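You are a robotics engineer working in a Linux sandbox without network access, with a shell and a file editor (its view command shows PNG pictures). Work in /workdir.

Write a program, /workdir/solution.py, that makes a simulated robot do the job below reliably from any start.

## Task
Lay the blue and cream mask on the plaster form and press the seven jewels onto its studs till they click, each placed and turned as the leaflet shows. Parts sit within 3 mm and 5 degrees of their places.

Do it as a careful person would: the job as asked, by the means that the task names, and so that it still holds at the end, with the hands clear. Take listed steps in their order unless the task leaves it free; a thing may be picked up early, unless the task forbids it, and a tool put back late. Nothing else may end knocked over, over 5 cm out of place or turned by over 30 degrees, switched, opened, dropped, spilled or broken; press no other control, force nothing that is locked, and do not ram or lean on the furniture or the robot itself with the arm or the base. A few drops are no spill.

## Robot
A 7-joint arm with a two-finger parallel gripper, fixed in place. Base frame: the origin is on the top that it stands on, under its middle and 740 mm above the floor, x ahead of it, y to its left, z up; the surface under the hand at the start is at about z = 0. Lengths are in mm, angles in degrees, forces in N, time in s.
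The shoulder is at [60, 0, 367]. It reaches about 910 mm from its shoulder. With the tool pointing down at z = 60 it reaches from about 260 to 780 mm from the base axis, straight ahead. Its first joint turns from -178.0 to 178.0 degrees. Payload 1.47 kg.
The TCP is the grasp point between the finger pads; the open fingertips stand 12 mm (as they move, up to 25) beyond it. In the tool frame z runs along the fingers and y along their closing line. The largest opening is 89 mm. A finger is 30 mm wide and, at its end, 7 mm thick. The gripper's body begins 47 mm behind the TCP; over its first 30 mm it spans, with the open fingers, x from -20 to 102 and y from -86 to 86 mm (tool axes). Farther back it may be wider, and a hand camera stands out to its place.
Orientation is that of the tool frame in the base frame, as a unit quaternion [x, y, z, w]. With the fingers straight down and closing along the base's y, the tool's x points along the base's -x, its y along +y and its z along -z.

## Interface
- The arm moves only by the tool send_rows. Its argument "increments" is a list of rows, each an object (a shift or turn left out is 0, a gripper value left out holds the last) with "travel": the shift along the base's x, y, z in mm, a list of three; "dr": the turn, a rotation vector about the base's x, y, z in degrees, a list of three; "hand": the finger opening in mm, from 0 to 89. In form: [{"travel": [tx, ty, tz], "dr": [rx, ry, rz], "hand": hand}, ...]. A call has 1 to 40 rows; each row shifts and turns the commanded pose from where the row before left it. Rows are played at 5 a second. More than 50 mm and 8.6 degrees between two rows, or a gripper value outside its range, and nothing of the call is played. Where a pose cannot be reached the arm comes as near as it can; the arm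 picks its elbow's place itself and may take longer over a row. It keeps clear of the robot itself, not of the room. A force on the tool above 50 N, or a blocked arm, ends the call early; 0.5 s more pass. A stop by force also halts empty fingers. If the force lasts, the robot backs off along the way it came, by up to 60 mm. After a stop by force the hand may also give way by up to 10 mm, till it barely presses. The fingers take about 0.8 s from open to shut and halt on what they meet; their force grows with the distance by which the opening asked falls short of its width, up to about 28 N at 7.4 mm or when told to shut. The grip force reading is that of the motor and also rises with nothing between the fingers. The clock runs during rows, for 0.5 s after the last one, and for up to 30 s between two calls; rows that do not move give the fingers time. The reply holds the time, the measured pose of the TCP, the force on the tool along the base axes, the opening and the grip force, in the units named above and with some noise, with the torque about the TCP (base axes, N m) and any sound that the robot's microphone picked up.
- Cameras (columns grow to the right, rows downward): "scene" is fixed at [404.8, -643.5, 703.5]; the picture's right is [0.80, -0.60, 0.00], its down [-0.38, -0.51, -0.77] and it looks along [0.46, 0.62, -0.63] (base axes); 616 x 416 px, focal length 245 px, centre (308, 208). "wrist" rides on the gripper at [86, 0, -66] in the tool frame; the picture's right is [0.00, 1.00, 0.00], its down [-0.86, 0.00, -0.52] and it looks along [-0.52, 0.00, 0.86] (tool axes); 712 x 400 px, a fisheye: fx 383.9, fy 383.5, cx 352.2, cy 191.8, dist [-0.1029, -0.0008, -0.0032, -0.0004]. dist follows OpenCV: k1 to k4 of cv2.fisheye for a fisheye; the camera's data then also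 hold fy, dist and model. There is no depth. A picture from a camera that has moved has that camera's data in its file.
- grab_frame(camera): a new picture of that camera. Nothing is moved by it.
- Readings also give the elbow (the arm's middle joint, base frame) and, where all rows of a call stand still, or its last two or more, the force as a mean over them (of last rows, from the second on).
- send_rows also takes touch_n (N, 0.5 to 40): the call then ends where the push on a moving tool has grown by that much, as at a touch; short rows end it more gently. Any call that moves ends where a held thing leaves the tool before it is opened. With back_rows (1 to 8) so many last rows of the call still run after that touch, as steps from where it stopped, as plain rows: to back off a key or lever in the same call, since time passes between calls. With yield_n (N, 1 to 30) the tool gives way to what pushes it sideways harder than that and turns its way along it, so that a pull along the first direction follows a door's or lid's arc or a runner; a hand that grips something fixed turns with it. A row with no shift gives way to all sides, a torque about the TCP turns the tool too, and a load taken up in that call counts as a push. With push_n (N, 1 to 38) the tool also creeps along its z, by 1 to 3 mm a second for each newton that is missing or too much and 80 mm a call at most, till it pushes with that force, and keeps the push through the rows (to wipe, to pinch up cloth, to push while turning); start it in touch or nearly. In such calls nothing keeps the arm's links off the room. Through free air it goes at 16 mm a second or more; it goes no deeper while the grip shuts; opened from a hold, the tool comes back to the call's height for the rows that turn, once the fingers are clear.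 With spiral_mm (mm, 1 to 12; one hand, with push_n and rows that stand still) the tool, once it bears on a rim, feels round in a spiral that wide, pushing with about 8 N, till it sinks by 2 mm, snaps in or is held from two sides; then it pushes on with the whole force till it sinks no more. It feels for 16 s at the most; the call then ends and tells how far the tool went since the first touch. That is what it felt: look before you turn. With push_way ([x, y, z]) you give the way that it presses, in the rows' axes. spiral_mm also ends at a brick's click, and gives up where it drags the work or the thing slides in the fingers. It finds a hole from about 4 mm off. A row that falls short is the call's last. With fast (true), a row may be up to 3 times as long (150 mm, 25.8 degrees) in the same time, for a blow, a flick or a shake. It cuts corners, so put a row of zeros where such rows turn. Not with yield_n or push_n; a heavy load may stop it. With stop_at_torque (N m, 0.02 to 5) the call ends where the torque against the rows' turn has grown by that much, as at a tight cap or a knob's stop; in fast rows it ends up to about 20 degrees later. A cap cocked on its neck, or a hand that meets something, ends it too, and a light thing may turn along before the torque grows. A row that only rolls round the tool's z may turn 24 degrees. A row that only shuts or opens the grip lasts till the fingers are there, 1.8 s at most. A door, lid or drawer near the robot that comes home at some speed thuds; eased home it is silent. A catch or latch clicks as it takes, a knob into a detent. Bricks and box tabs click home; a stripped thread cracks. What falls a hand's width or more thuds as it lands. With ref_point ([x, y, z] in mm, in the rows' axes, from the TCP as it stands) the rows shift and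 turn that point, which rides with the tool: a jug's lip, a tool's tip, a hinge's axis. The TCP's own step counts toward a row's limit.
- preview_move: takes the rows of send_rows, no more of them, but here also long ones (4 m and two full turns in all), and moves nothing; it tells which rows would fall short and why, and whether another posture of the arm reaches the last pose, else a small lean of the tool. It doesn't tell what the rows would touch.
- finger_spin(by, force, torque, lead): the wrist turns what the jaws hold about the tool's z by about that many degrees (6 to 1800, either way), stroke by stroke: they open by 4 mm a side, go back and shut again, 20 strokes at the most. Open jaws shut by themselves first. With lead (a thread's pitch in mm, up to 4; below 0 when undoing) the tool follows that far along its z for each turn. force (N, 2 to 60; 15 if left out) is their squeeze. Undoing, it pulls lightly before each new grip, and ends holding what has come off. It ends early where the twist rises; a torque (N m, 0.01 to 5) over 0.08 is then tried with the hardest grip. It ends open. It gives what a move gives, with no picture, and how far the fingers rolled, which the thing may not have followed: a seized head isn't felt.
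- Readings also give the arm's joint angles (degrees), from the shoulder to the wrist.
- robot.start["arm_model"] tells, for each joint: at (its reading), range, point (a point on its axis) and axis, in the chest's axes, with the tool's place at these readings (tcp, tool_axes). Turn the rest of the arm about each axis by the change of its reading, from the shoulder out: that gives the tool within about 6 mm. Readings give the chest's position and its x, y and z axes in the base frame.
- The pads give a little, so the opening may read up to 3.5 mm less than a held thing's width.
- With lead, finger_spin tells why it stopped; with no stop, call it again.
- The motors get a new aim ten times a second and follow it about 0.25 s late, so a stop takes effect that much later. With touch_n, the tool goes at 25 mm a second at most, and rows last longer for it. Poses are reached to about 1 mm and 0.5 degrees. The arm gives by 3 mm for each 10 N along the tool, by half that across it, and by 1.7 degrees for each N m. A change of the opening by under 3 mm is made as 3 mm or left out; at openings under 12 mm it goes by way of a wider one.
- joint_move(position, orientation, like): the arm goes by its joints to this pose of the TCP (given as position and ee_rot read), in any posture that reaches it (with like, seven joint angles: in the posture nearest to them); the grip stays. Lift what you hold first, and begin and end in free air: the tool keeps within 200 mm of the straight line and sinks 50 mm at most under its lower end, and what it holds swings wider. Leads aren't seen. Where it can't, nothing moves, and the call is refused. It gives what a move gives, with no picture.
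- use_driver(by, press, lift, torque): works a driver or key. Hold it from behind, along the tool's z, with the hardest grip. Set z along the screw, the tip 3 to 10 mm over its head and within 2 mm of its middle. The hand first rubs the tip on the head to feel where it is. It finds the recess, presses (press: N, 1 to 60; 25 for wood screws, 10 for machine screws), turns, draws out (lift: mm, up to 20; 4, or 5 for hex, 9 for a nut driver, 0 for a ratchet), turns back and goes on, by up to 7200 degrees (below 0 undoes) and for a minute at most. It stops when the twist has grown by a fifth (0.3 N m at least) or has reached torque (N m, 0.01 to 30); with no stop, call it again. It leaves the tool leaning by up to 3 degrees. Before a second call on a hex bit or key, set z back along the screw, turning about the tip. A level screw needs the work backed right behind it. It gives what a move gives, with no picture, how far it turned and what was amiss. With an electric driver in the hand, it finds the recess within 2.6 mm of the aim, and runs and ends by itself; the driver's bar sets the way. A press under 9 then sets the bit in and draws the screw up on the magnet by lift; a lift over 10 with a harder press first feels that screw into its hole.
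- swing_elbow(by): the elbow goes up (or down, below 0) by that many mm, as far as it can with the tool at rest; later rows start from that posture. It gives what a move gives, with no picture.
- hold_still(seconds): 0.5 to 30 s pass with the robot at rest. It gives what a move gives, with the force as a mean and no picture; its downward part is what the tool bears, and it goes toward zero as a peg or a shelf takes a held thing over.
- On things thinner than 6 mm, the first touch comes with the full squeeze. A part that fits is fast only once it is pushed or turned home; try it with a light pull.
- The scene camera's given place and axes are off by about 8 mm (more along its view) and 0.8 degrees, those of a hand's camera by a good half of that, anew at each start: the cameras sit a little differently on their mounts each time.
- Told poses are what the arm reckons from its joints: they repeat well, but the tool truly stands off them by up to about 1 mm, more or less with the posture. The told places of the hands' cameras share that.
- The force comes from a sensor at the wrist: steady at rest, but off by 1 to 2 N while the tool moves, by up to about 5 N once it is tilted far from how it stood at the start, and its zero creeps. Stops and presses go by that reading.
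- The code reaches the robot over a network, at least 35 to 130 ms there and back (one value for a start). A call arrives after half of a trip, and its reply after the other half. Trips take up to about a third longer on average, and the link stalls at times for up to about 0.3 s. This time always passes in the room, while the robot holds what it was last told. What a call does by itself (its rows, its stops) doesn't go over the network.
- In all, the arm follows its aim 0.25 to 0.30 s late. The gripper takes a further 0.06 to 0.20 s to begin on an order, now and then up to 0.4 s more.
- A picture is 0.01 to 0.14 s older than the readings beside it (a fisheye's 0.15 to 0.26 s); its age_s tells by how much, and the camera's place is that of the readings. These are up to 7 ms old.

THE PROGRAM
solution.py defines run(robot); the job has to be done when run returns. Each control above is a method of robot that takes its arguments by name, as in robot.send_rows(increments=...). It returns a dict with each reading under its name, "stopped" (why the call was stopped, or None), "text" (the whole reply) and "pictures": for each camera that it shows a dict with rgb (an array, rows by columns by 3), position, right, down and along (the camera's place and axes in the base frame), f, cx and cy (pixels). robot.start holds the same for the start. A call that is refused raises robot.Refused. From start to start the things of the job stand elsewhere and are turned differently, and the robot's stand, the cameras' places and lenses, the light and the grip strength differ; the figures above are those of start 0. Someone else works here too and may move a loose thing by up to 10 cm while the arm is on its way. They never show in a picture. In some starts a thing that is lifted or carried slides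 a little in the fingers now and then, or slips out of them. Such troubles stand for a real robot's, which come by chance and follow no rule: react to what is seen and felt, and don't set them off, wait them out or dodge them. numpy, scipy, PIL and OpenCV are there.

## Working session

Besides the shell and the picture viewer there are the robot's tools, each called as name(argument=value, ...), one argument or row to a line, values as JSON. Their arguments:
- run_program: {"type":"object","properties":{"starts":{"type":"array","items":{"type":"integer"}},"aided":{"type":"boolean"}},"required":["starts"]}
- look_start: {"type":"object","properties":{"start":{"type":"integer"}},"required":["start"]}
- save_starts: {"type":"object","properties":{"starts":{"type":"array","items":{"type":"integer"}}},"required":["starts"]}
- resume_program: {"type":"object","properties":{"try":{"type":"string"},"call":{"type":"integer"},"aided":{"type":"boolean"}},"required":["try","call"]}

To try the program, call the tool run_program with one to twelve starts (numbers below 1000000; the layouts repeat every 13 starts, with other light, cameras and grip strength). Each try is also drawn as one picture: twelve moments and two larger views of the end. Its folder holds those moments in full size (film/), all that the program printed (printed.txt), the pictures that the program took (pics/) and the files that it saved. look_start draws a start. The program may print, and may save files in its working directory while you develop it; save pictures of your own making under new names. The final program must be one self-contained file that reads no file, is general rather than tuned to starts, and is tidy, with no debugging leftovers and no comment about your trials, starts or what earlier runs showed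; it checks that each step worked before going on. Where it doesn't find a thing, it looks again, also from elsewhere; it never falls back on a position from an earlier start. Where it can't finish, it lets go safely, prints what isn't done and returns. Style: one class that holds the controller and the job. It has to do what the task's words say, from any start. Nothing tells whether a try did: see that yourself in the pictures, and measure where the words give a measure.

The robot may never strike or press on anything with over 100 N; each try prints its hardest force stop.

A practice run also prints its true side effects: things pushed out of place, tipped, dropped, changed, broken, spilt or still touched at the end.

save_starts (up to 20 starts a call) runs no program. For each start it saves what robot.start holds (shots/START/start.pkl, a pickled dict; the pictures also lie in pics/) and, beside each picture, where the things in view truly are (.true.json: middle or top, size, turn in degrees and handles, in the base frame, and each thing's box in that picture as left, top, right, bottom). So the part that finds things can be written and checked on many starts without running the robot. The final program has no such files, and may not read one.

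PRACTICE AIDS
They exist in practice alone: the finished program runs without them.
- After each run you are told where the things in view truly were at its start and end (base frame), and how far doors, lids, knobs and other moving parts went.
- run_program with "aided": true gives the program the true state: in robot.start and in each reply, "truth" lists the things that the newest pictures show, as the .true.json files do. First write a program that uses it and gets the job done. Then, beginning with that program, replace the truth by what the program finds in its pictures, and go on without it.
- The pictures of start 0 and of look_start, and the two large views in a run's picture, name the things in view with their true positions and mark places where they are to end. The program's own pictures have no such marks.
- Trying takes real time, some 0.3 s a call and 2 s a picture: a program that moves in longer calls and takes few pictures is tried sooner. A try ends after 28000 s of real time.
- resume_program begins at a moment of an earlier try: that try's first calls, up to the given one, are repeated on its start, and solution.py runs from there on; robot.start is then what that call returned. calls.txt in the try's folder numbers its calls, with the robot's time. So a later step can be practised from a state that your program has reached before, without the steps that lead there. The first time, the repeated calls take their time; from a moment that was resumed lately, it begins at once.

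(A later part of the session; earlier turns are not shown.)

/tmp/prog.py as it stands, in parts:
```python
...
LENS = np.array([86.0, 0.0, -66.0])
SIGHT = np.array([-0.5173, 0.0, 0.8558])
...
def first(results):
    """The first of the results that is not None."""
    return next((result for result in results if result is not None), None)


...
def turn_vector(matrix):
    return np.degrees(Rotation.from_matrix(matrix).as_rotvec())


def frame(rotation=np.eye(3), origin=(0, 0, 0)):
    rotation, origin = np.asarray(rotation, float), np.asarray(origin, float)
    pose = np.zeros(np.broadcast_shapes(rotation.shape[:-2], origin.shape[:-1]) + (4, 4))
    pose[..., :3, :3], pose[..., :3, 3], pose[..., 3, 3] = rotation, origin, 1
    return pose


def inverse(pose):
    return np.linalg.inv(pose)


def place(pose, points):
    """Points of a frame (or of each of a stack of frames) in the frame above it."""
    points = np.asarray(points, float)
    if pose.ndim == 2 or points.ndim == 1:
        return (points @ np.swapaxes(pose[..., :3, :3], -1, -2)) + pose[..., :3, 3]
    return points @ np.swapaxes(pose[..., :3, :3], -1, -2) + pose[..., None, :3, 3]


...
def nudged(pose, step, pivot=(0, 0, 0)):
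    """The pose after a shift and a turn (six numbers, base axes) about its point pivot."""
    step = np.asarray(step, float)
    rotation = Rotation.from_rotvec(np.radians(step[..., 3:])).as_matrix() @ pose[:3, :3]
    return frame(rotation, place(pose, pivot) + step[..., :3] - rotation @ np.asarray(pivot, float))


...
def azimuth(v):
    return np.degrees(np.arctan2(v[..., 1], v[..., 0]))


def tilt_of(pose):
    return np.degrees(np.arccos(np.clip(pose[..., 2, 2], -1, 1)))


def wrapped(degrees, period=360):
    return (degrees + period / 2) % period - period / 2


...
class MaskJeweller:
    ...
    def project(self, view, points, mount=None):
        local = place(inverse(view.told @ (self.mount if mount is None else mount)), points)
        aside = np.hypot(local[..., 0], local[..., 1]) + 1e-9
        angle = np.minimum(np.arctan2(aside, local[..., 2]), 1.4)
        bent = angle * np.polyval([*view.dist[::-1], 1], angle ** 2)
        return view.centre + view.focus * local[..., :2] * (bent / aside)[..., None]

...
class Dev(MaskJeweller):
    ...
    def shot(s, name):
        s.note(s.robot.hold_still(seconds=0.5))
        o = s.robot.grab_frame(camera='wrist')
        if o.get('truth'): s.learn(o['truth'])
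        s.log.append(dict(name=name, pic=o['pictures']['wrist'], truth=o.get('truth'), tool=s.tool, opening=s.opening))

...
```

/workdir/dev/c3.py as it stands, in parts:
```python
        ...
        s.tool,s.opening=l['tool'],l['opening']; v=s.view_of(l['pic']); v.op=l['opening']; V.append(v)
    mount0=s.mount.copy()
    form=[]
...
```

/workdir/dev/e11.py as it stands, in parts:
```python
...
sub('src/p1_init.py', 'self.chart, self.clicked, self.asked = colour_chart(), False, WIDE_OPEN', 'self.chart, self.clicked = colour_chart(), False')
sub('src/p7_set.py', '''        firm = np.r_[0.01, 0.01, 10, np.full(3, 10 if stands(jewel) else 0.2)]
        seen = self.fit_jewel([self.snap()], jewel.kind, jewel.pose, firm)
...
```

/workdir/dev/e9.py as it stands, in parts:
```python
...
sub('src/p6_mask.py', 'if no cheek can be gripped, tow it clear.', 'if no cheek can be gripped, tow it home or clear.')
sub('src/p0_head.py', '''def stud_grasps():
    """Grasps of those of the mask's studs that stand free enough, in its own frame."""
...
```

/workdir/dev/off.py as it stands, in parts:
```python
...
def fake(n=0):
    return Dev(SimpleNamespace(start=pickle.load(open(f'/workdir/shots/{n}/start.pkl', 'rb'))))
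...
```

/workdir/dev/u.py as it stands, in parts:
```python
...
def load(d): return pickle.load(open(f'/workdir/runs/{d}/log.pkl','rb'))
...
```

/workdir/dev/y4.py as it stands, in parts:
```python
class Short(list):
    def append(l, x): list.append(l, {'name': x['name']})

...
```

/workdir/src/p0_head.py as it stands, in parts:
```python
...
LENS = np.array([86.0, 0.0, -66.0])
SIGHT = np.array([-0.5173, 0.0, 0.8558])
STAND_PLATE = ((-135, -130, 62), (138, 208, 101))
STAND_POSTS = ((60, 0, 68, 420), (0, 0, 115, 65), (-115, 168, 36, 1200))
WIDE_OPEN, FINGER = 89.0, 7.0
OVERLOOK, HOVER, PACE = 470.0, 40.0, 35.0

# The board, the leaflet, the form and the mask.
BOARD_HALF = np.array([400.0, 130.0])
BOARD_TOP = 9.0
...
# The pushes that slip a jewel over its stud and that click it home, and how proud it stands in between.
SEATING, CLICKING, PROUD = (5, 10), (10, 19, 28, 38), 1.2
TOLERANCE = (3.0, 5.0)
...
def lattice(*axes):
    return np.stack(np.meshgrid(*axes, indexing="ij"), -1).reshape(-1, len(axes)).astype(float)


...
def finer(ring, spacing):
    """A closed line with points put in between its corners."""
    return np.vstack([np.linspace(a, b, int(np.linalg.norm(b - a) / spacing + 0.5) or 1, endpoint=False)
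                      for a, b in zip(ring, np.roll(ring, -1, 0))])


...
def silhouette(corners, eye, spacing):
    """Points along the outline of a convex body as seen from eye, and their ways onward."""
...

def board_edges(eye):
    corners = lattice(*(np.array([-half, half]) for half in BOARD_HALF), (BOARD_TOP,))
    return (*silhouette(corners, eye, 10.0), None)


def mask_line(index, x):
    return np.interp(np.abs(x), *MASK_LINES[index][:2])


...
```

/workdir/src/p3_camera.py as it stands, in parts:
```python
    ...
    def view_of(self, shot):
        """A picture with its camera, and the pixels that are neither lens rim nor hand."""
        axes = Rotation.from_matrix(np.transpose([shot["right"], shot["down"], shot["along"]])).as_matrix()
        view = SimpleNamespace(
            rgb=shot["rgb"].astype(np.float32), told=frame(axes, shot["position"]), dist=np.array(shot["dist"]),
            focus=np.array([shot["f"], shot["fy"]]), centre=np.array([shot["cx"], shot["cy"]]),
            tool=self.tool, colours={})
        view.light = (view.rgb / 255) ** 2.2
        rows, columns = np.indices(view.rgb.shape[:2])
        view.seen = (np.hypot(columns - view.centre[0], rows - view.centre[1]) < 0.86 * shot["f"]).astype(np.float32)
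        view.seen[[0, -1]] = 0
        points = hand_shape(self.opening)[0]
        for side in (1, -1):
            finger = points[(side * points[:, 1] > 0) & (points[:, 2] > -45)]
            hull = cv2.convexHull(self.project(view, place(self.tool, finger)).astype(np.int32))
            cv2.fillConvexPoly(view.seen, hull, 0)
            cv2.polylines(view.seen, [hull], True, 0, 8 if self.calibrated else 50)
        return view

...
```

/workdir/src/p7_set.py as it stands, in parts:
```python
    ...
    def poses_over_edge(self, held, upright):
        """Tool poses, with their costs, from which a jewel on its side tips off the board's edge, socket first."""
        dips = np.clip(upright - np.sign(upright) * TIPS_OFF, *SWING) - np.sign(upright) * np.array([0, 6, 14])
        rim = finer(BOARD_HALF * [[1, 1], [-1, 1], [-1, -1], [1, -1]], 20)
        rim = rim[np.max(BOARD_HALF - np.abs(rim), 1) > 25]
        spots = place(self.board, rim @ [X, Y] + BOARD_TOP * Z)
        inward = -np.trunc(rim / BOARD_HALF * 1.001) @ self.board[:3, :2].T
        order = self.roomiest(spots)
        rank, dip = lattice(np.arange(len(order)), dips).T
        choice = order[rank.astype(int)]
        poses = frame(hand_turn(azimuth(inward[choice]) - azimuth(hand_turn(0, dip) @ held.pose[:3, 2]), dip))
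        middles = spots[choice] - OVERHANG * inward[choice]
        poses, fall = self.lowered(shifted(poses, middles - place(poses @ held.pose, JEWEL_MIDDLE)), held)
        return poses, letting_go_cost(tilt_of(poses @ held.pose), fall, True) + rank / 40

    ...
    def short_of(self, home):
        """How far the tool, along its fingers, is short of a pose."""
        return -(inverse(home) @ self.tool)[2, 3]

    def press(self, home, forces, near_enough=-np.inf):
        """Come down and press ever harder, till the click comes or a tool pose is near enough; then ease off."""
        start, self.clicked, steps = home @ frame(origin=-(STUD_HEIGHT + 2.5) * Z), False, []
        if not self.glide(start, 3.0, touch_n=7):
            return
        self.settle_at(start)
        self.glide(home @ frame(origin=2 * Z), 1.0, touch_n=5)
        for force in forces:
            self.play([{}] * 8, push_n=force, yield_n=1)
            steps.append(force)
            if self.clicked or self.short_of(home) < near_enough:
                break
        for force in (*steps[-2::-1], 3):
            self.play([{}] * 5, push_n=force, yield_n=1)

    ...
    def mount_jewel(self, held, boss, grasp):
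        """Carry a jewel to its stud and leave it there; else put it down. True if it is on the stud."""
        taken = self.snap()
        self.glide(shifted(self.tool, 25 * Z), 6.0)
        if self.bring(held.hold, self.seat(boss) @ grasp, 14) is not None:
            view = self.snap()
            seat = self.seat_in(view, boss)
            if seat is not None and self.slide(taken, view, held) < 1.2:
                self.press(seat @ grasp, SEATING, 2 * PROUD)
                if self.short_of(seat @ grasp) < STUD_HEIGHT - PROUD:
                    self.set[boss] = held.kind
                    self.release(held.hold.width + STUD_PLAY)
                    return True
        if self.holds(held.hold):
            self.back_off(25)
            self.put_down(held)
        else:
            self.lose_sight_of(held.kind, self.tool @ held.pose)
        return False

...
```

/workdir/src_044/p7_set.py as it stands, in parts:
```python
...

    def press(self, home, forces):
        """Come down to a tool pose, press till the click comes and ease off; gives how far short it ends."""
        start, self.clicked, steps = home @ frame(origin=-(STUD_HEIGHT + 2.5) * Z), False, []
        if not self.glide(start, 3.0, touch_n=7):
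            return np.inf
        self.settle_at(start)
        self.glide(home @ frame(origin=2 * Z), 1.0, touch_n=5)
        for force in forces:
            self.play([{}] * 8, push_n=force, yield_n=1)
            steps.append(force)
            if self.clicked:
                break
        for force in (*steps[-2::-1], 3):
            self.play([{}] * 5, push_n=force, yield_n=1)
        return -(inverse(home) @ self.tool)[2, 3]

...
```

```bash
cd /workdir && cat > dev/d1.py <<'E'
from dev.off import *
C=pickle.load(open('dev/cache/first.pkl','rb'))
N=frame(np.transpose([Y,np.cross(SIGHT,Y),SIGHT]),LENS)
for run,L in list(C.items())[:6]:
    print(run)
    for l in L:
        p=l['pic']; cam=frame(np.transpose([p['right'],p['down'],p['along']]),p['position']); nom=l['tool']@N
        Rr=Rotation.from_matrix(cam[:3,:3]).as_matrix()
        print('  ',l['tool'][:3,3].round(0),'head %.0f'%azimuth(l['tool'][:3,0]),'base',(cam[:3,3]-nom[:3,3]).round(2),turn_vector(Rr@nom[:3,:3].T).round(2),' tool',(inverse(l['tool'])@cam)[:3,3].round(2),turn_vector(nom[:3,:3].T@Rr).round(2))
print({k:v for k,v in L[0]['pic'].items() if k!='rgb'})
E
dev/py dev/d1.py
```

```text
046_start102
   [447. 120. 320.] head -180 base [-1.17 -0.53 -1.63] [ 0.03  0.03 -0.05]  tool [ 87.17  -0.53 -64.37] [ 0.03 -0.    0.06]
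   [469. 202. 361.] head 26 base [2.   0.14 0.38] [ 0.09 -0.05 -0.01]  tool [ 87.36   0.76 -64.67] [ 0.08 -0.05  0.03]
   [339. 264. 370.] head 43 base [ 2.06  0.79 -0.65] [ 0.03 -0.01  0.02]  tool [ 87.41   0.83 -64.39] [ 0.03 -0.01 -0.02]
   [ 78. 281. 373.] head 86 base [ 0.75  1.19 -0.83] [0.09 0.01 0.  ]  tool [ 86.74   0.68 -64.71] [ 0.09 -0.02 -0.  ]
   [380. 226. 168.] head 100 base [ 0.53  1.42 -0.69] [-0.01  0.05  0.01]  tool [ 86.76   0.77 -64.73] [-0.   -0.05 -0.01]
   [413. 251. 167.] head -20 base [ 2.17 -1.19 -1.78] [ 0.07 -0.04  0.04]  tool [ 88.55   0.39 -64.39] [ 0.02 -0.05 -0.08]
   [359. 226. 166.] head -110 base [ 0.43 -2.22 -1.29] [0.03 0.06 0.03]  tool [ 88.03  -1.15 -64.85] [-0.01  0.07  0.01]
   [333. 257. 167.] head -170 base [-1.2  -0.53 -1.64] [ 0.01  0.03 -0.07]  tool [ 87.38  -0.3  -64.45] [ 0.02 -0.03  0.06]
   [383. 144.  80.] head 150 base [-1.27  0.45 -0.57] [ 0.03 -0.05  0.07]  tool [ 86.84  -0.25 -64.83] [-0.03  0.06 -0.07]
045_start112
   [365. 144. 290.] head 180 base [ 0.4  0.5 -0.8] [ 0.06 -0.1   0.01]  tool [ 85.6   0.5 -65.2] [-0.1   0.05  0.02]
   [255. 188. 379.] head 44 base [ 1.11  0.53 -0.83] [ 0.02 -0.12 -0.1 ]  tool [ 86.82   0.39 -64.83] [0.1  0.05 0.11]
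   [400. -32. 369.] head -5 base [ 0.84  0.47 -0.48] [ 0.05 -0.2  -0.02]  tool [ 86.43  -0.54 -65.18] [ 0.19 -0.07  0.02]
   [ 480. -163.  362.] head -22 base [ 0.8   0.29 -0.7 ] [ 0.08 -0.06 -0.05]  tool [ 85.82  -0.57 -65.07] [ 0.03 -0.08  0.08]
   [410. -21. 168.] head -37 base [ 0.91  0.19 -0.69] [ 0.11 -0.16  0.08]  tool [ 86.18  -0.69 -65.09] [ 0.06 -0.18 -0.08]
   [447.  -2. 168.] head 84 base [ 1.14  0.82 -1.06] [ 0.06 -0.14 -0.03]  tool [ 87.     1.04 -65.  ] [0.08 0.09 0.11]
   [404. -60. 168.] head -157 base [ 0.21  0.19 -0.7 ] [-0.03 -0.16  0.01]  tool [ 85.78   0.09 -65.28] [-0.13 -0.07 -0.06]
   [438. -85. 167.] head -96 base [ 0.81 -0.15 -0.69] [ 0.   -0.14 -0.  ]  tool [ 86.1   -0.82 -65.32] [-0.02 -0.12 -0.08]
   [ 412. -147.   78.] head -88 base [ 0.87  0.44 -0.5 ] [ 0.1  -0.16  0.05]  tool [ 85.39  -0.89 -65.79] [-0.1  -0.16 -0.05]
045_start111
   [315. 369. 360.] head 180 base [-1.1 -0.3 -0.6] [-0.03  0.05 -0.01]  tool [ 87.1  -0.3 -65.4] [ 0.05 -0.03 -0.  ]
   [349. -21. 369.] head -4 base [-0.54 -0.32 -0.56] [-0.05  0.02 -0.02]  tool [ 85.27   0.36 -65.78] [-0.01  0.05  0.02]
   [472. 140. 362.] head 19 base [-0.76  0.33 -0.3 ] [-0.01 -0.03 -0.02]  tool [ 85.35  -0.55 -66.22] [0.02 0.02 0.02]
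   [489. 222. 367.] head 27 base [-0.9  -0.14 -0.39] [ 0.02 -0.05 -0.01]  tool [ 85.34  -0.29 -66.68] [0.06 0.01 0.  ]
   [530. 179. 168.] head 21 base [-0.55 -0.13 -0.45] [ 0.07  0.06 -0.04]  tool [ 85.29  -0.08 -65.91] [-0.03 -0.08  0.04]
   [559. 151. 167.] head -99 base [-0.57 -0.6  -0.54] [-0.04  0.04 -0.02]  tool [ 86.72   0.47 -65.51] [0.05 0.02 0.03]
   [526. 201. 167.] head 171 base [-1.24  0.1  -0.71] [-0.02 -0.05 -0.06]  tool [ 87.28  -0.1  -65.38] [-0.05 -0.04  0.04]
   [552. 231. 167.] head 111 base [-1.15  0.27 -0.98] [-0.04  0.01 -0.03]  tool [ 86.73  -0.97 -65.07] [-0.03 -0.04  0.01]
   [459. 220.  80.] head 29 base [-0.46 -0.13 -0.62] [ 0.13 -0.01 -0.02]  tool [ 85.28  -0.11 -65.71] [ 0.07 -0.1   0.02]
045_start110
   [ 311. -423.  298.] head 180 base [-0.3  0.8 -0.7] [ 0.08 -0.04 -0.12]  tool [ 86.3   0.8 -65.3] [-0.04  0.    0.15]
   [ 222. -421.  361.] head -69 base [-0.08  0.79 -0.  ] [ 0.07 -0.11 -0.04]  tool [ 85.53  -0.2  -66.62] [-0.02 -0.11  0.08]
   [ 257. -276.  370.] head -54 base [ 0.37  0.88 -0.29] [ 0.07 -0.09 -0.11]  tool [ 85.42  -0.81 -66.02] [-0.01 -0.12  0.11]
   [385. -29. 391.] head -5 base [ 0.23  0.34 -0.47] [ 0.1  -0.15 -0.14]  tool [ 86.12  -0.36 -65.51] [ 0.15 -0.16  0.09]
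   [ 191. -341.  169.] head -4 base [ 0.48  0.93 -0.51] [ 0.05  0.04 -0.14]  tool [ 86.1   -0.95 -65.34] [-0.05 -0.05  0.14]
   [ 234. -303.  168.] head 86 base [ 0.11  1.29 -0.41] [ 0.12 -0.08 -0.14]  tool [ 87.32   0.03 -65.68] [ 0.12 -0.02  0.15]
   [ 190. -341.  168.] head 176 base [-0.56  0.73 -0.53] [ 0.06  0.04 -0.04]  tool [ 86.64   0.69 -65.52] [0.05 0.03 0.06]
   [ 229. -385.  167.] head -94 base [-0.14  0.42 -0.46] [ 0.03 -0.06 -0.1 ]  tool [ 85.62   0.17 -65.52] [-0.03 -0.1   0.05]
   [ 360. -359.   79.] head -82 base [-0.03  0.57 -0.5 ] [ 0.09 -0.01 -0.11]  tool [ 85.25  -0.05 -65.87] [-0.09 -0.02  0.11]
045_start109
   [189. 335. 318.] head 180 base [-1.2  -0.97 -1.  ] [-0.01  0.03  0.05]  tool [ 87.2   -0.97 -65.  ] [ 0.03  0.02 -0.05]
   [189. 335. 318.] head 180 base [-1.2  -0.87 -1.  ] [-0.02  0.04  0.05]  tool [ 87.2   -0.87 -65.  ] [ 0.04  0.01 -0.06]
   [227. 259. 369.] head 57 base [-0.04 -0.34 -0.56] [0.04 0.04 0.1 ]  tool [ 85.45   0.15 -65.68] [ 0.01 -0.06 -0.1 ]
   [429. 229. 363.] head 32 base [-0.04 -0.62 -0.3 ] [-0.01 -0.04 -0.01]  tool [ 85.53   0.5  -66.04] [ 0.02  0.03 -0.  ]
   [292. 200. 168.] head 74 base [-0.22 -0.33 -0.44] [ 0.   -0.02  0.06]  tool [ 85.45  -0.12 -65.82] [ 0.01  0.01 -0.06]
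   [261. 227. 168.] head -165 base [-1.02 -1.08 -1.38] [-0.03  0.06  0.02]  tool [ 87.35  -0.79 -64.71] [ 0.07  0.   -0.03]
   [312. 198. 167.] head -76 base [-0.38 -1.66 -0.97] [ 0.01 -0.    0.12]  tool [ 87.57   0.78 -65.12] [-0.01  0.06 -0.11]
   [341. 226. 167.] head -15 base [ 0.59 -1.2  -1.26] [-0.03  0.06  0.07]  tool [ 86.97   1.01 -64.8 ] [-0.05  0.08 -0.03]
   [399. 331.  80.] head -80 base [-0.43 -1.22 -0.89] [ 0.   -0.05  0.11]  tool [ 86.5    0.64 -64.66] [ 0.01 -0.05 -0.11]
045_start108
   [476. 241. 289.] head 180 base [ 0.2  0.6 -0.7] [-0.01  0.08  0.11]  tool [ 85.8   0.6 -65.3] [ 0.08  0.05 -0.1 ]
   [449. 215. 362.] head 29 base [ 0.66  0.71 -0.4 ] [ 0.04 -0.    0.2 ]  tool [ 86.28  -0.31 -65.04] [ 0.02 -0.1  -0.18]
   [279. 262. 369.] head 50 base [ 0.68  0.73 -0.52] [-0.05  0.03  0.14]  tool [ 86.58   0.05 -65.03] [-0.06  0.01 -0.14]
   [ 15. 280. 373.] head 99 base [ 0.6   0.7  -0.42] [0.02 0.07 0.13]  tool [ 86.35   0.69 -65.36] [ 0.03 -0.05 -0.14]
   [325. 227. 168.] head 106 base [ 0.49  0.54 -0.7 ] [-0.01  0.09  0.14]  tool [ 85.97   0.62 -65.21] [ 0.02 -0.08 -0.14]
   [354. 255. 167.] head -14 base [ 0.9   0.53 -1.16] [0.03 0.06 0.18]  tool [ 86.82  -0.72 -64.89] [-0.06  0.09 -0.15]
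   [303. 224. 168.] head -104 base [ 0.33  0.21 -0.74] [-0.04  0.03  0.18]  tool [ 85.76  -0.27 -65.25] [ 0.05  0.12 -0.13]
   [274. 253. 167.] head -164 base [ 0.38  0.23 -0.71] [0.01 0.13 0.11]  tool [ 85.62   0.12 -65.27] [ 0.13  0.1  -0.06]
   [290. 111.  80.] head 125 base [ 0.41  0.6  -0.67] [0.05 0.08 0.17]  tool [ 85.87   0.68 -65.29] [ 0.09 -0.03 -0.16]
{'position': array([390.7, 241.5, 354. ]), 'right': array([-0.,  1., -0.]), 'down': array([0.86, 0.  , 0.52]), 'along': array([ 0.52,  0.  , -0.86]), 'f': 383.9, 'cx': 352.2, 'cy': 191.8, 'fy': 383.5, 'dist': array([-0.1, -0. , -0. , -0. ]), 'model': 'fisheye', 'age_s': 0.182}
```

```bash
cd /workdir && cat > dev/d2.py <<'E'
from dev.off import *
M=pickle.load(open('dev/cache/marks.pkl','rb')); s=fake(0)
N=frame(np.transpose([Y,np.cross(SIGHT,Y),SIGHT]),LENS)
rows=[]
for r,m in M.items():
    t=[t for t in TR[str(m['n']%13)] if 'form' in t['name']][0]; out=[]
    told=[v.told.copy() for v in m['V']]
    for variant in (0,1):
        for v,T in zip(m['V'],told): v.told=T if variant==0 else v.tool@N
        def raw(x):
            mount=nudged(m['mount'],x[:6]); form=nudged(m['pose'],x[6:12])
            return np.concatenate([((s.project(v,place(form,l),mount)-px)*nm).sum(1) for v,(l,px,nm) in zip(m['V'],m['form'])])
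        def res(x):
            q=raw(x)/.5; return np.sign(q)*np.sqrt(np.log1p(q**2))
        f=least_squares(res,np.zeros(12)); form=nudged(m['pose'],f.x[6:]); mount=nudged(m['mount'],f.x[:6])
        out.append((np.median(np.abs(raw(f.x))),*(form[:3,3]-[*t['centre'][:2],9]),wrapped(azimuth(form[:3,0])-t['yaw']),tilt_of(form)))
    rows.append(out); print(r,np.round(out[0],2),np.round(out[1],2))
A=np.array(rows); print(np.sqrt((A**2).mean(0))); print(np.median(np.abs(A),0)); print(t)
E
dev/py dev/d2.py
```

```text
046_start102 [ 0.2   0.42 -2.49  2.68  0.8   0.09] [ 0.2  -0.51 -2.08  3.17  0.36  0.25]
045_start112 [0.16 0.97 1.68 0.34 0.01 0.34] [ 0.13 -0.65  1.22  2.18 -0.34  0.11]
045_start111 [ 0.1  -1.41  0.68  0.89 -0.07  0.19] [ 0.12 -0.65  0.78  1.85 -0.3   0.12]
045_start110 [ 0.08 -0.4   1.15  1.51 -0.45  0.22] [ 0.14 -0.62 -0.    3.16 -0.03  0.04]
045_start109 [ 0.15 -0.33 -1.21  0.66  1.31  0.2 ] [0.15 0.25 0.04 1.41 1.27 0.34]
045_start108 [ 0.16 -0.11  0.19  1.44 -0.15  0.09] [ 0.15 -0.08 -0.24  2.65 -0.34  0.07]
045_start107 [ 0.18 -0.16  0.4   1.99  1.04  0.23] [0.16 0.64 0.25 2.14 1.33 0.17]
045_start105 [0.14 0.54 2.44 1.85 0.44 5.26] [ 0.16 -0.22  2.6   3.57  0.15  5.17]
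045_start104 [ 0.13 -1.08  0.35  1.64  0.38  0.27] [ 0.13 -0.16 -0.02  2.4  -0.03  0.12]
045_start101 [ 0.14 -0.5  -0.01  2.5  -0.01  0.2 ] [ 0.16 -0.36 -1.06  4.45 -0.28  0.32]
044_start8 [ 0.12 -1.23  0.9   0.73 -0.15  0.06] [ 0.13 -0.32  0.27  1.44 -0.27  0.3 ]
044_start3 [ 0.16 -0.97 -0.98  0.75  1.44  0.18] [ 0.11 -0.59  0.04  1.8   1.05  0.24]
044_start22 [ 0.12 -0.01  0.42  0.67 -0.54  0.12] [ 0.16 -0.25 -0.46  2.39 -1.18  0.2 ]
044_start1 [0.1  0.03 2.21 1.67 0.18 5.09] [ 0.14  0.15  2.82  0.92 -0.32  5.25]
043_start9 [ 0.16  0.29 -0.54  1.99 -1.29  0.1 ] [ 0.16 -0.01  0.33  3.09 -1.29  0.17]
043_start12 [ 0.12  0.04  1.09 -0.89  0.43  4.25] [ 0.12  0.18  2.57 -0.01 -0.23  4.4 ]
043_start11 [ 0.13 -0.51 -0.29  1.31 -0.89  0.19] [ 0.15  0.41 -0.38  1.69 -0.26  0.1 ]
043_start10 [ 0.14  1.05 -0.7   1.49 -0.08  0.09] [ 0.15  0.05 -0.33  2.07 -0.18  0.06]
038_start7 [ 0.13  0.01  1.58  1.44 -0.16  0.26] [0.12 0.05 0.52 1.47 0.18 0.02]
038_start6 [ 0.17 -0.41 -0.11  1.72  0.96  0.35] [ 0.14 -0.66  0.85  2.31 -0.02  0.03]
038_start4 [ 0.12  0.21 -0.61  1.87 -0.13  0.09] [ 0.15  0.41 -0.3   3.11  0.03  0.08]
037_start5 [0.17 0.85 0.27 1.17 0.51 0.28] [ 0.16 -0.29  0.03  0.16  0.53  0.16]
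037_start0 [ 0.14 -1.28 -0.78  1.24  0.17  0.24] [ 0.15 -0.7  -0.19  2.51  0.13  0.12]
[[0.14 0.71 1.16 1.53 0.67 1.77]
 [0.15 0.42 1.16 2.4  0.62 1.8 ]]
[[0.14 0.42 0.7  1.44 0.43 0.2 ]
 [0.15 0.32 0.33 2.18 0.28 0.16]]
{'name': 'plaster face form', 'centre': [249.0, 519.0, 37.0], 'size': [190.0, 106.0, 55.0], 'yaw': -42.0, 'tilt': 0, 'foot_top_z': [9.0, 64.0], 'box': [367, 86, 549, 266]}
```

```bash
cd /workdir && cp -r src src_045 && cat > /tmp/e.py <<'E'
from dev.sub import *
sub('src/p0_head.py','''SIGHT = np.array([-0.5173, 0.0, 0.8558])
''','''SIGHT = np.array([-0.5173, 0.0, 0.8558])
LENS_AXES = np.transpose([Y, np.cross(SIGHT, Y), SIGHT])
''')
sub('src/p3_camera.py','''        axes = Rotation.from_matrix(np.transpose([shot["right"], shot["down"], shot["along"]])).as_matrix()
''','')
sub('src/p3_camera.py','''told=frame(axes, shot["position"]), dist''','''told=self.tool @ frame(LENS_AXES, LENS), dist''')
sub('src/p0_head.py','''    corners = lattice(*(np.array([-half, half]) for half in BOARD_HALF), (BOARD_TOP,))
    return (*silhouette(corners, eye, 10.0), None)
''','''    rim = board_rim(10.0)
    return rim, SIGN * (np.roll(rim, -1, 0) - rim), None
''')
sub('src/p0_head.py','''def board_edges(eye):''','''def board_rim(spacing):
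    return finer(BOARD_HALF * [[1, 1], [-1, 1], [-1, -1], [1, -1]], spacing) @ [X, Y] + BOARD_TOP * Z


def board_edges(eye):''')
E
dev/py /tmp/e.py; cat > dev/d3.py <<'E'
from dev.off import *
corners = lattice(*(np.array([-half, half]) for half in BOARD_HALF), (BOARD_TOP,))
P,O=silhouette(corners,np.array([0,-300,900.]),10.0); print(np.sign(np.cross(P*[1,1,0],O)[:,2]).mean())
E
dev/py dev/d3.py
```

```text
-1.0
```

```bash
cd /workdir && cat > /tmp/e.py <<'E'
from dev.sub import *
sub('src/p0_head.py','SIGN * (np.roll(rim, -1, 0) - rim)','rim - np.roll(rim, -1, 0)')
sub('src/p7_set.py','''        rim = finer(BOARD_HALF * [[1, 1], [-1, 1], [-1, -1], [1, -1]], 20)
        rim = rim[np.max(BOARD_HALF - np.abs(rim), 1) > 25]
        spots = place(self.board, rim @ [X, Y] + BOARD_TOP * Z)
        inward = -np.trunc(rim / BOARD_HALF * 1.001) @ self.board[:3, :2].T
''','''        rim = board_rim(20)
        rim = rim[np.max(BOARD_HALF - np.abs(rim[:, :2]), 1) > 25]
        spots = place(self.board, rim)
        inward = -np.trunc(rim[:, :2] / BOARD_HALF * 1.001) @ self.board[:3, :2].T
''')
sub('src/p0_head.py','SEATING, CLICKING, PROUD = (5, 10),','SEATING, CLICKING, PROUD = (10,),')
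sub('src/p7_set.py','''    def press(self, home, forces, near_enough=-np.inf):
        """Come down and press ever harder, till the click comes or a tool pose is near enough; then ease off."""''','''    def press(self, home, forces):
        """Come down toward a tool pose and press ever harder till the click comes; then ease off."""''')
sub('src/p7_set.py','if self.clicked or self.short_of(home) < near_enough:','if self.clicked:')
sub('src/p7_set.py','self.press(seat @ grasp, SEATING, 2 * PROUD)','self.press(seat @ grasp, SEATING)')
E
dev/py /tmp/e.py; sed -i 's/^    mount0=s.mount.copy()/    s.calibrated=False; ok=s.measure_form(V[4:8],s.form); mount0=s.mount.copy()/' dev/c3.py; time dev/py dev/c3.py; time dev/py dev/c5.py
```

```text
046_start102 edge res [-0.28  0.03 -0.27  1.11 -0.17  0.06 -0.21  0.98] sd 0.40 st 0.42 0.99 tip moved [3.1 1.4 3.4] [88.7, 88.7, 88.7, 88.7]
045_start112 edge res [-0.25  0.06 -0.21  1.11 -0.2   0.07 -0.16  0.69] sd 0.36 st 0.41 0.99 tip moved [-1.1  1.2  1.6] [88.8, 88.8, 88.8, 88.8]
045_start111 edge res [-0.23  0.05 -0.22  0.91 -0.24  0.06 -0.24  0.89] sd 0.35 st 0.56 0.99 tip moved [-0.7  0.7  0.9] [88.9, 88.9, 88.9, 88.9]
045_start110 edge res [-0.23  0.08 -0.19  0.9  -0.15  0.03 -0.16  0.5 ] sd 0.29 st 0.54 1.0 tip moved [0.6 0.5 1.9] [88.8, 88.8, 88.8, 88.8]
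045_start109 edge res [-0.23  0.   -0.31  1.11 -0.25  0.07 -0.21  1.14] sd 0.45 st 0.45 0.96 tip moved [1.5 1.5 0.6] [88.8, 88.8, 88.8, 88.8]
045_start108 edge res [-0.23  0.   -0.31  0.97 -0.22  0.05 -0.21  0.83] sd 0.34 st 0.45 0.97 tip moved [-0.9  1.1  1.5] [88.8, 88.8, 88.8, 88.8]
045_start107 edge res [-0.27  0.02 -0.34  0.96 -0.17  0.08 -0.17  0.75] sd 0.34 st 0.55 1.0 tip moved [2.8 2.1 1. ] [88.8, 88.8, 88.8, 88.8]
045_start105 edge res [-0.22 -0.01 -0.36  0.73 -0.22  0.   -0.19  0.93] sd 0.33 st 0.66 1.0 tip moved [0.4 1.3 2.2] [88.8, 88.8, 88.8, 88.8]
045_start104 edge res [-0.19  0.11 -0.07  1.13 -0.21  0.   -0.31  0.51] sd 0.42 st 0.42 0.98 tip moved [-1.6  0.6  1. ] [88.8, 88.8, 88.8, 88.8]
045_start101 edge res [-0.24 -0.   -0.35  0.89 -0.22  0.   -0.19  1.  ] sd 0.37 st 0.49 0.9 tip moved [-0.3  1.2  3.5] [88.7, 88.7, 88.7, 88.7]
044_start8 edge res [-0.25  0.03 -0.25  1.05 -0.19  0.08 -0.1   1.  ] sd 0.49 st 0.43 1.0 tip moved [-0.9  1.8  0.7] [88.8, 88.8, 88.8, 88.8]
044_start3 edge res [-0.21  0.05 -0.22  1.06 -0.23  0.01 -0.28  0.87] sd 0.36 st 0.63 1.0 tip moved [0.2 1.4 1.4] [88.7, 88.7, 88.7, 88.7]
044_start22 edge res [-0.22  0.01 -0.32  0.87 -0.22  0.03 -0.23  0.94] sd 0.40 st 0.61 1.0 tip moved [-0.5  1.1  2. ] [88.8, 88.8, 88.8, 88.8]
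044_start1 edge res [-0.25 -0.01 -0.32  0.86 -0.23  0.05 -0.12  1.11] sd 0.35 st 0.77 1.0 tip moved [-0.2  1.5 -0.1] [88.9, 88.9, 88.9, 88.9]
043_start9 edge res [-0.19  0.03 -0.28  0.85 -0.21  0.08 -0.14  1.12] sd 0.35 st 0.64 1.0 tip moved [-1.5  1.3  2.2] [88.8, 88.8, 88.8, 88.8]
043_start12 edge res [-0.24  0.02 -0.24  1.   -0.26  0.05 -0.21  0.93] sd 0.49 st 0.69 0.96 tip moved [-1.   1.8 -0.2] [88.8, 88.8, 88.8, 88.8]
043_start11 edge res [-0.24  0.01 -0.3   1.04 -0.19  0.04 -0.17  1.05] sd 0.42 st 0.58 1.0 tip moved [0.1 0.8 0.8] [88.7, 88.7, 88.7, 88.7]
043_start10 edge res [-0.22  0.06 -0.26  0.7  -0.18  0.07 -0.13  1.36] sd 0.52 st 0.57 0.97 tip moved [-0.4  0.8  1.3] [88.9, 88.9, 88.9, 88.9]
038_start7 edge res [-0.2   0.02 -0.27  0.71 -0.23  0.05 -0.21  0.78] sd 0.43 st 0.47 1.0 tip moved [0.1 1.1 0.2] [88.9, 88.9, 88.9, 88.9]
038_start6 edge res [-0.25  0.   -0.26  0.84 -0.17  0.03 -0.18  0.62] sd 0.36 st 0.47 1.0 tip moved [0.5 0.4 1.5] [88.7, 88.7, 88.7, 88.7]
038_start4 edge res [-0.22  0.   -0.28  0.81 -0.18 -0.01 -0.23  0.61] sd 0.33 st 0.49 0.97 tip moved [0.7 1.3 1.7] [88.8, 88.8, 88.8, 88.8]
037_start5 edge res [-0.16 -0.   -0.25  0.45 -0.23  0.07 -0.12  1.04] sd 0.33 st 0.57 0.98 tip moved [ 0.3  1.8 -0.6] [88.9, 88.9, 88.9, 88.9]
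037_start0 edge res [-0.19  0.   -0.23  0.86 -0.17  0.07 -0.12  0.72] sd 0.35 st 0.59 0.98 tip moved [-0.5  0.9  1.6] [88.8, 88.8, 88.8, 88.8]
[[0.41 0.46 0.  ]
 [0.29 0.33 0.  ]
 [0.44 0.4  0.  ]
 [0.54 0.53 0.  ]]
start102 [ 2.8  0.5  2.8  0.2 -0.6  0.7] [-0.   0.  -0.   0.2  0.   0.   0.  -0.1] 0.08
start112 [-0.9  0.2  0.9 -0.   0.2 -0.5] [-0.   0.   0.   0.1 -0.  -0.   0.1 -0.1] 0.1
start111 [-0.5 -0.2  0.2 -0.1  0.1 -0.5] [-0.   0.   0.   0.  -0.   0.  -0.1  0.1] 0.08
start110 [ 0.8 -0.7  1.3 -0.1 -0.2 -0. ] [-0.   0.   0.1  0.   0.1 -0.1  0.  -0.3] 0.1
start109 [ 1.1  0.7 -0.1 -0.  -0.4  0.8] [-0.  -0.  -0.1  0.2 -0.   0.1  0.1  0.1] 0.09
start108 [-0.8 -0.   0.9  0.1  0.2 -0.2] [-0. -0. -0.  0.  0.  0.  0. -0.] 0.07
start107 [ 2.7  0.8  0.5  0.2 -0.6  0.7] [-0.1 -0.  -0.2  0.1  0.1  0.   0.1 -0.1] 0.11
start105 [ 0.2  0.3  1.6  0.2 -0.1  0.1] [ 0.  -0.1 -0.1 -0.  -0.   0.   0.   0. ] 0.09
start104 [-1.2 -0.6  0.6 -0.1  0.2 -0.4] [-0.   0.1  0.2  0.1  0.1 -0.1 -0.1 -0.2] 0.14
start101 [-0.3 -0.2  3.2  0.2  0.   0. ] [ 0.  -0.  -0.1 -0.   0.   0.1  0.1  0. ] 0.11
start8 [-0.6  0.7  0.1  0.1  0.1 -0.5] [-0.  -0.  -0.  -0.   0.   0.1  0.1  0. ] 0.08
start3 [ 0.3  0.3  0.9  0.1 -0.1  0.5] [-0.   0.   0.   0.1  0.  -0.  -0.1 -0.1] 0.08
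start22 [-0.5  0.2  1.4  0.1  0.1 -0.6] [-0. -0. -0. -0.  0.  0.  0.  0.] 0.06
start1 [-0.3  0.3 -0.6 -0.  -0.  -0.3] [-0.  -0.1 -0.1  0.  -0.   0.   0.1  0.2] 0.1
start9 [-1.4  0.2  1.7  0.1  0.3 -1. ] [ 0.  -0.  -0.  -0.1 -0.   0.1  0.1  0.1] 0.09
start12 [-0.7  0.6 -0.7 -0.   0.2 -0.4] [-0.  -0.  -0.   0.   0.   0.   0.   0.1] 0.07
start11 [-0.  -0.2  0.3 -0.  -0.   0.2] [-0.  -0.  -0.1  0.   0.   0.1  0.1 -0. ] 0.11
start10 [-0.6  0.2  0.6 -0.1  0.1 -0.1] [ 0.   0.  -0.  -0.2 -0.   0.1  0.1  0.2] 0.11
start7 [ 0.   0.1 -0.4 -0.1 -0.1 -0.1] [ 0.  -0.  -0.  -0.1  0.  -0.  -0.  -0. ] 0.09
start6 [ 0.4 -0.8  1.  -0.1 -0.2  0. ] [-0.  -0.  -0.1  0.   0.1 -0.   0.1 -0.1] 0.1
start4 [ 0.9  0.1  1.   0.1 -0.2  0. ] [-0.  -0.  -0.  -0.   0.1 -0.1 -0.  -0.1] 0.1
start5 [ 0.   0.6 -1.1 -0.1 -0.  -0.1] [ 0.  -0.1 -0.  -0.3 -0.   0.1  0.1  0.1] 0.11
start0 [-0.5 -0.1  1.  -0.1  0.1 -0.1] [ 0.1 -0.  -0.  -0.   0.1  0.   0.1 -0.2] 0.1
[[-0.1 -0.  -0.  -0.  -0.   0.   0.   0.  -0.  -0.   0.  -0.  -0.  -0.  -0.  -0.  -0.  -0.  -0.  -0.  -0.  -0.  -0.  -0.  -0.   0.  -0.1 -0.  -0.1 -0.  -0.1 -0.   0.
   0.  -0. ]
 [ 0.   0.   0.   0.   0.   0.   0.   0.   0.  -0.   0.   0.  -0.  -0.   0.   0.   0.   0.1  0.   0.   0.   0.   0.   0.   0.  -0.   0.   0.   0.1  0.1  0.1  0.1 -0.1
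  -0.  -0. ]]
046_start102
   [ 0.1  0.2 -0.2  0.  -0.2 -0.2  0.2 -0.6] cam in tool [ 86.   0. -66.] [-0.5173, -0.0, 0.8558] down [ 0.52  0.   -0.86]
   [-0.2 -0.1  0.1  0.4  0.2  0.2 -0.1 -0. ] cam in tool [ 86.   0. -66.] [-0.5173, -0.0, 0.8558] down [-0.06 -0.01 -1.  ]
   [-0.1 -0.   0.1  0.5  0.1  0.2 -0.  -0.1] cam in tool [ 86.   0. -66.] [-0.5173, 0.0, 0.8558] down [-0.07 -0.   -1.  ]
   [-0.   0.1 -0.1 -0.1 -0.1 -0.2  0.2 -0. ] cam in tool [ 86.   0. -66.] [-0.5173, 0.0, 0.8558] down [-0.06  0.   -1.  ]
045_start112
   [-0.   0.   0.   0.1  0.1 -0.  -0.  -0.2] cam in tool [ 86.   0. -66.] [-0.5173, 0.0, 0.8558] down [ 0.52  0.   -0.86]
   [-0.   0.1  0.  -0.1 -0.  -0.   0.1 -0. ] cam in tool [ 86.  -0. -66.] [-0.5173, -0.0, 0.8558] down [-0.07  0.   -1.  ]
   [-0.1  0.   0.1  0.1  0.   0.1  0.  -0.1] cam in tool [ 86.   0. -66.] [-0.5173, -0.0, 0.8558] down [-0.07 -0.   -1.  ]
   [ 0.  -0.   0.   0.1 -0.   0.   0.1 -0.1] cam in tool [ 86.  -0. -66.] [-0.5173, -0.0, 0.8558] down [-0.06 -0.   -1.  ]
045_start111
   [ 0.1  0.1 -0.1 -0.1 -0.1 -0.1 -0.   0.1] cam in tool [ 86.  -0. -66.] [-0.5173, -0.0, 0.8558] down [ 0.52  0.01 -0.85]
   [-0.1 -0.   0.1  0.1  0.   0.  -0.1  0.1] cam in tool [ 86.   0. -66.] [-0.5173, 0.0, 0.8558] down [-0.07 -0.01 -1.  ]
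   [-0.1 -0.   0.1 -0.   0.   0.  -0.1  0.2] cam in tool [ 86.   0. -66.] [-0.5173, -0.0, 0.8558] down [-0.07  0.   -1.  ]
   [ 0.1  0.  -0.1  0.1  0.   0.  -0.  -0. ] cam in tool [ 86.   0. -66.] [-0.5173, -0.0, 0.8558] down [-0.07 -0.   -1.  ]
045_start110
   [-0.   0.1  0.1  0.   0.2 -0.  -0.1 -0.3] cam in tool [ 86.   0. -66.] [-0.5173, 0.0, 0.8558] down [ 0.52 -0.   -0.85]
   [-0.1  0.   0.1  0.   0.1 -0.   0.  -0.2] cam in tool [ 86.   0. -66.] [-0.5173, -0.0, 0.8558] down [-0.07  0.   -1.  ]
   [-0.   0.1  0.1 -0.1  0.1 -0.   0.1 -0.2] cam in tool [ 86.  -0. -66.] [-0.5173, -0.0, 0.8558] down [-0.07  0.   -1.  ]
   [ 0.   0.   0.   0.1 -0.  -0.1  0.1 -0.3] cam in tool [ 86.   0. -66.] [-0.5173, -0.0, 0.8558] down [-0.07 -0.   -1.  ]
045_start109
   [-0.1  0.  -0.1  0.3  0.   0.1  0.1 -0.4] cam in tool [ 86.   0. -66.] [-0.5173, -0.0, 0.8558] down [ 0.52 -0.   -0.85]
   [-0.   0.  -0.1  0.3 -0.  -0.   0.1  0.1] cam in tool [ 86.   0. -66.] [-0.5173, 0.0, 0.8558] down [-0.07 -0.   -1.  ]
   [ 0.   0.  -0.1  0.  -0.   0.1  0.   0.1] cam in tool [ 86.   0. -66.] [-0.5173, 0.0, 0.8558] down [-0.06  0.   -1.  ]
   [-0.1  0.  -0.1  0.1 -0.   0.1 -0.   0.1] cam in tool [ 86.  -0. -66.] [-0.5173, 0.0, 0.8558] down [-0.07 -0.01 -1.  ]
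real	0m12.380s
user	0m18.279s
sys	0m0.816s

real	0m2.208s
user	0m2.291s
sys	0m0.084s
```

```bash
cd /workdir && time dev/py dev/c4.py
```

```text
1 14570 [[-0.61, 0.26, -0.17], [0.81, -0.34, 0.33], [0.79, 0.26, -0.12], [0.45, -0.13, -0.21]]
4 5471 [[-0.13, 0.37, -0.83], [0.12, 0.44, -0.02], [0.79, 0.17, 0.05], [0.85, -0.0, -0.59]]
7 5427 [[-0.04, 0.36, -0.87], [-0.01, 0.52, -0.04], [0.81, 0.15, 0.06], [0.83, 0.01, -0.56]]
10 5426 [[-0.04, 0.36, -0.87], [-0.01, 0.52, -0.04], [0.82, 0.15, 0.06], [0.84, 0.01, -0.56]]
13 5426 [[-0.04, 0.35, -0.87], [-0.01, 0.52, -0.04], [0.82, 0.15, 0.06], [0.84, 0.01, -0.56]]
start102 old [-0.5 -2.1  3.2] 0.5 new [-0.8 -1.6  1.4] -0.5 mount [-0.6  5.  -0.6] [ 0.1  0.  -0.4] res [-0.1 -0.  -0.1  0.2 -0.  -0.   0.   0.1] pose err [0.31 0.46 0.25 0.01]
start112 old [-0.7  1.2  2.2] -0.4 new [-0.7  1.1  2.1] 0.2 mount [ 0.3  2.8 -3.3] [-0.9  0.1  0.1] res [-0.1  0.   0.   0.1  0.  -0.   0.  -0.1] pose err [0.11 0.09 0.18 0.01]
start111 old [-0.6  0.8  1.9] -0.3 new [-0.7  0.8  2.4] 0.2 mount [-3.9 -1.5 -9.8] [-0.5  0.2 -0.1] res [ 0.   0.  -0.   0.   0.   0.1  0.   0.1] pose err [0.37 0.21 0.13 0.  ]
start110 old [-0.6  0.   3.2] -0.0 new [-0.6 -0.   2.6] -0.0 mount [-3.4  1.  -8.9] [-1.  -0.  -0.1] res [-0.   0.  -0.   0.   0.1 -0.   0.1 -0.2] pose err [0.15 0.12 0.11 0.  ]
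start109 old [0.2 0.1 1.4] 1.2 new [ 0.  -0.   2.5] 0.5 mount [-0.   5.  -1.7] [-0.1  0.2  0.2] res [-0.1 -0.  -0.1  0.2  0.   0.   0.   0.1] pose err [0.31 0.29 0.25 0.01]
start108 old [-0.1 -0.2  2.7] -0.3 new [ 0.  -0.2  2.5] -0.0 mount [ 1.3  2.7 -7. ] [-0.3  0.3  0.1] res [-0.  -0.  -0.1  0.1 -0.  -0.   0.  -0. ] pose err [0.24 0.06 0.21 0.01]
start107 old [0.6 0.3 2.1] 1.3 new [0.6 0.3 2.4] 0.5 mount [ 1.2 -3.1 -0. ] [-0.4  0.4  0. ] res [-0.1  0.  -0.1  0.1  0.1 -0.   0.1 -0.1] pose err [0.23 0.28 0.27 0.01]
start105 old [-0.2  2.6  3.6] 0.1 new [-0.2  2.7  2.7] 0.0 mount [ 5.  -2.7 -8.5] [ 0.1  0.3 -0.3] res [-0.1 -0.  -0.1  0.   0.  -0.   0.  -0. ] pose err [0.22 0.34 0.14 0.01]
start104 old [-0.2 -0.   2.4] -0.1 new [ 0.  -0.3  2.6] 0.4 mount [-9.6 -3.2  4.2] [-0.2  0.1 -0.5] res [-0.   0.   0.   0.   0.1 -0.  -0.  -0.1] pose err [0.26 0.27 0.17 0.01]
start101 old [-0.3 -1.   4.4] -0.2 new [-0.6 -0.6  2. ] -0.1 mount [ 2.7 -1.8 14.2] [ 0.  -0.2  0. ] res [-0.  -0.1 -0.1  0.  -0.  -0.   0.  -0.1] pose err [0.44 0.37 0.23 0.01]
start8 old [-0.3  0.3  1.4] -0.3 new [-0.4  0.3  2.2] 0.3 mount [ 1.3 -0.9  2.7] [-0.1  0.4 -0.1] res [-0.1 -0.  -0.   0.1  0.   0.   0.1  0.1] pose err [0.16 0.25 0.13 0.  ]
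start3 old [-0.6  0.   1.8] 1.1 new [-0.5 -0.1  1.6] 0.6 mount [-3.  -0.5  4.6] [-0.3  0.2 -0.1] res [-0.   0.  -0.   0.   0.  -0.1 -0.  -0. ] pose err [0.12 0.44 0.1  0.01]
start22 old [-0.2 -0.6  2.4] -0.9 new [-0.  -0.5  1.7] -0.3 mount [-0.5  1.7 -0.6] [-0.3 -0.2  0. ] res [-0.  -0.1 -0.1 -0.   0.  -0.   0.1 -0. ] pose err [0.22 0.64 0.42 0.01]
start1 old [0.1 2.8 0.9] -0.3 new [-0.   2.7  2.4] 0.1 mount [ 4.1 -2.2 -2.9] [-0.5  0.3 -0.3] res [-0.  -0.  -0.1  0.1 -0.   0.1  0.   0.1] pose err [0.26 0.21 0.16 0.02]
start9 old [0.  0.3 3.1] -1.3 new [0.3 0.4 2.2] -0.2 mount [1.2 0.7 7. ] [-0.1  0.3 -0.7] res [-0.  -0.  -0.1 -0.1 -0.   0.   0.   0. ] pose err [0.25 0.54 0.39 0.  ]
start12 old [ 0.2  2.6 -0. ] -0.2 new [0.2 2.2 1.5] 0.2 mount [-1.6  1.2 -0.6] [-0.6 -0.3 -0.4] res [-0.  -0.  -0.1 -0.   0.   0.  -0.   0.1] pose err [0.27 0.27 0.12 0.01]
start11 old [ 0.4 -0.4  1.7] -0.3 new [ 0.5 -0.4  2.1] -0.4 mount [ 3.5  1.2 10. ] [-0.5  0.7 -0.2] res [-0.  -0.  -0.1  0.1  0.  -0.  -0.  -0. ] pose err [0.43 0.24 0.26 0.01]
start10 old [ 0.  -0.3  2. ] -0.2 new [ 0.2 -0.4  2.4] 0.0 mount [2.  3.  3.6] [-0.6 -0.3  0.2] res [ 0.  -0.   0.  -0.1 -0.   0.1  0.1  0.2] pose err [0.18 0.17 0.19 0.01]
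start7 old [0.1 0.5 1.5] 0.1 new [-0.2  0.4  2.7] 0.2 mount [ -1.6  -2.3 -10.2] [-0.1  0.1 -0.3] res [ 0.  -0.  -0.1 -0.   0.1  0.1  0.  -0. ] pose err [0.21 0.3  0.12 0.01]
start6 old [-0.7  0.8  2.3] -0.0 new [-0.6  0.8  2.1] -0.0 mount [ 2.3 -2.1 -5.2] [-0.1  0.2 -0.2] res [-0.   0.  -0.   0.1  0.1 -0.   0.  -0.2] pose err [0.08 0.13 0.11 0.  ]
start4 old [ 0.5 -0.3  3. ] 0.1 new [ 0.5 -0.2  2.8] 0.0 mount [ -4.   -2.5 -10.2] [-0.3  0.4 -0.1] res [-0.  -0.  -0.1 -0.   0.  -0.   0.1 -0.1] pose err [0.16 0.11 0.12 0.01]
start5 old [-0.3  0.1  0.1] 0.5 new [-0.3 -0.1  2.3] 0.6 mount [ 2.8 -4.5 -3.4] [ 0.   0.4 -0.2] res [ 0.1 -0.  -0.  -0.2  0.   0.1  0.1  0.1] pose err [0.28 0.5  0.18 0.01]
start0 old [-0.7 -0.2  2.5] 0.1 new [-0.7 -0.1  2.4] 0.3 mount [ 2.4 -0.   2.7] [-0.2  0.4 -0.1] res [ 0.  -0.   0.1 -0.   0.1 -0.   0.1 -0.2] pose err [0.16 0.23 0.09 0.01]
real	0m8.927s
user	0m8.952s
sys	0m0.084s
```

```bash
cd /workdir && cat > /tmp/e.py <<'E'
from dev.sub import *
sub('src/p0_head.py','''WIDE_OPEN, FINGER = 89.0, 7.0
''','''WIDE_OPEN, FINGER = 89.0, 7.0
# The outline of a wide open finger as the hand camera sees it: the ends of its straight runs, in the tool frame.
FINGER_OUTLINE = (((10, 45.05, 11.2), (-12, 45.05, 11.2)), ((-15, 44.9, 8), (-15, 44.9, -15)),
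                  ((15.8, 52.15, -3), (15.8, 52.15, 9)), ((14.4, 51, 11.5), (14.4, 48, 11.5)))
''')
sub('src/p0_head.py','''def mask_line(index, x):''','''def finger_edges(eye):
    runs = [np.linspace(a, b, int(np.linalg.norm(np.subtract(b, a)) / 2) + 2) for a, b in FINGER_OUTLINE]
    points, onward = np.vstack(runs), np.vstack([np.gradient(run, axis=0) for run in runs])
    return (np.vstack([points, points * [1, -1, 1]]), np.vstack([onward, onward * [-1, 1, -1]]),
            np.full((2 * len(points), 3), -0.6))


def mask_line(index, x):''')
E
dev/py /tmp/e.py; grep -n "calibrate" src/*.py
```

```text
src/p1_init.py:15:        self.mount, self.calibrated, self.white, self.overview = np.eye(4), False, None, []
src/p3_camera.py:23:            cv2.polylines(view.seen, [hull], True, 0, 8 if self.calibrated else 50)
src/p3_camera.py:91:    def fit(self, views, pose, edges, reaches, firm=LOOSE, colour=None, calibrate=False):
src/p3_camera.py:93:        step = np.zeros(12 if calibrate else 6)
src/p3_camera.py:97:            return nudged(pose, step[:6]), nudged(mount, step[6:]) if calibrate else mount
src/p4_survey.py:114:        mount, calibrate = self.mount, not self.calibrated
src/p4_survey.py:116:        pose, _ = self.fit(views, pose, form_edges, (30, 14, 6), LOOSE, "pale", calibrate)
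src/p4_survey.py:117:        pose, agreement = self.fit(views, pose, form_edges, (4, 2, 2), LOOSE, None, calibrate)
src/p4_survey.py:121:        self.form, self.calibrated = self.brow_side(views, pose), True
```

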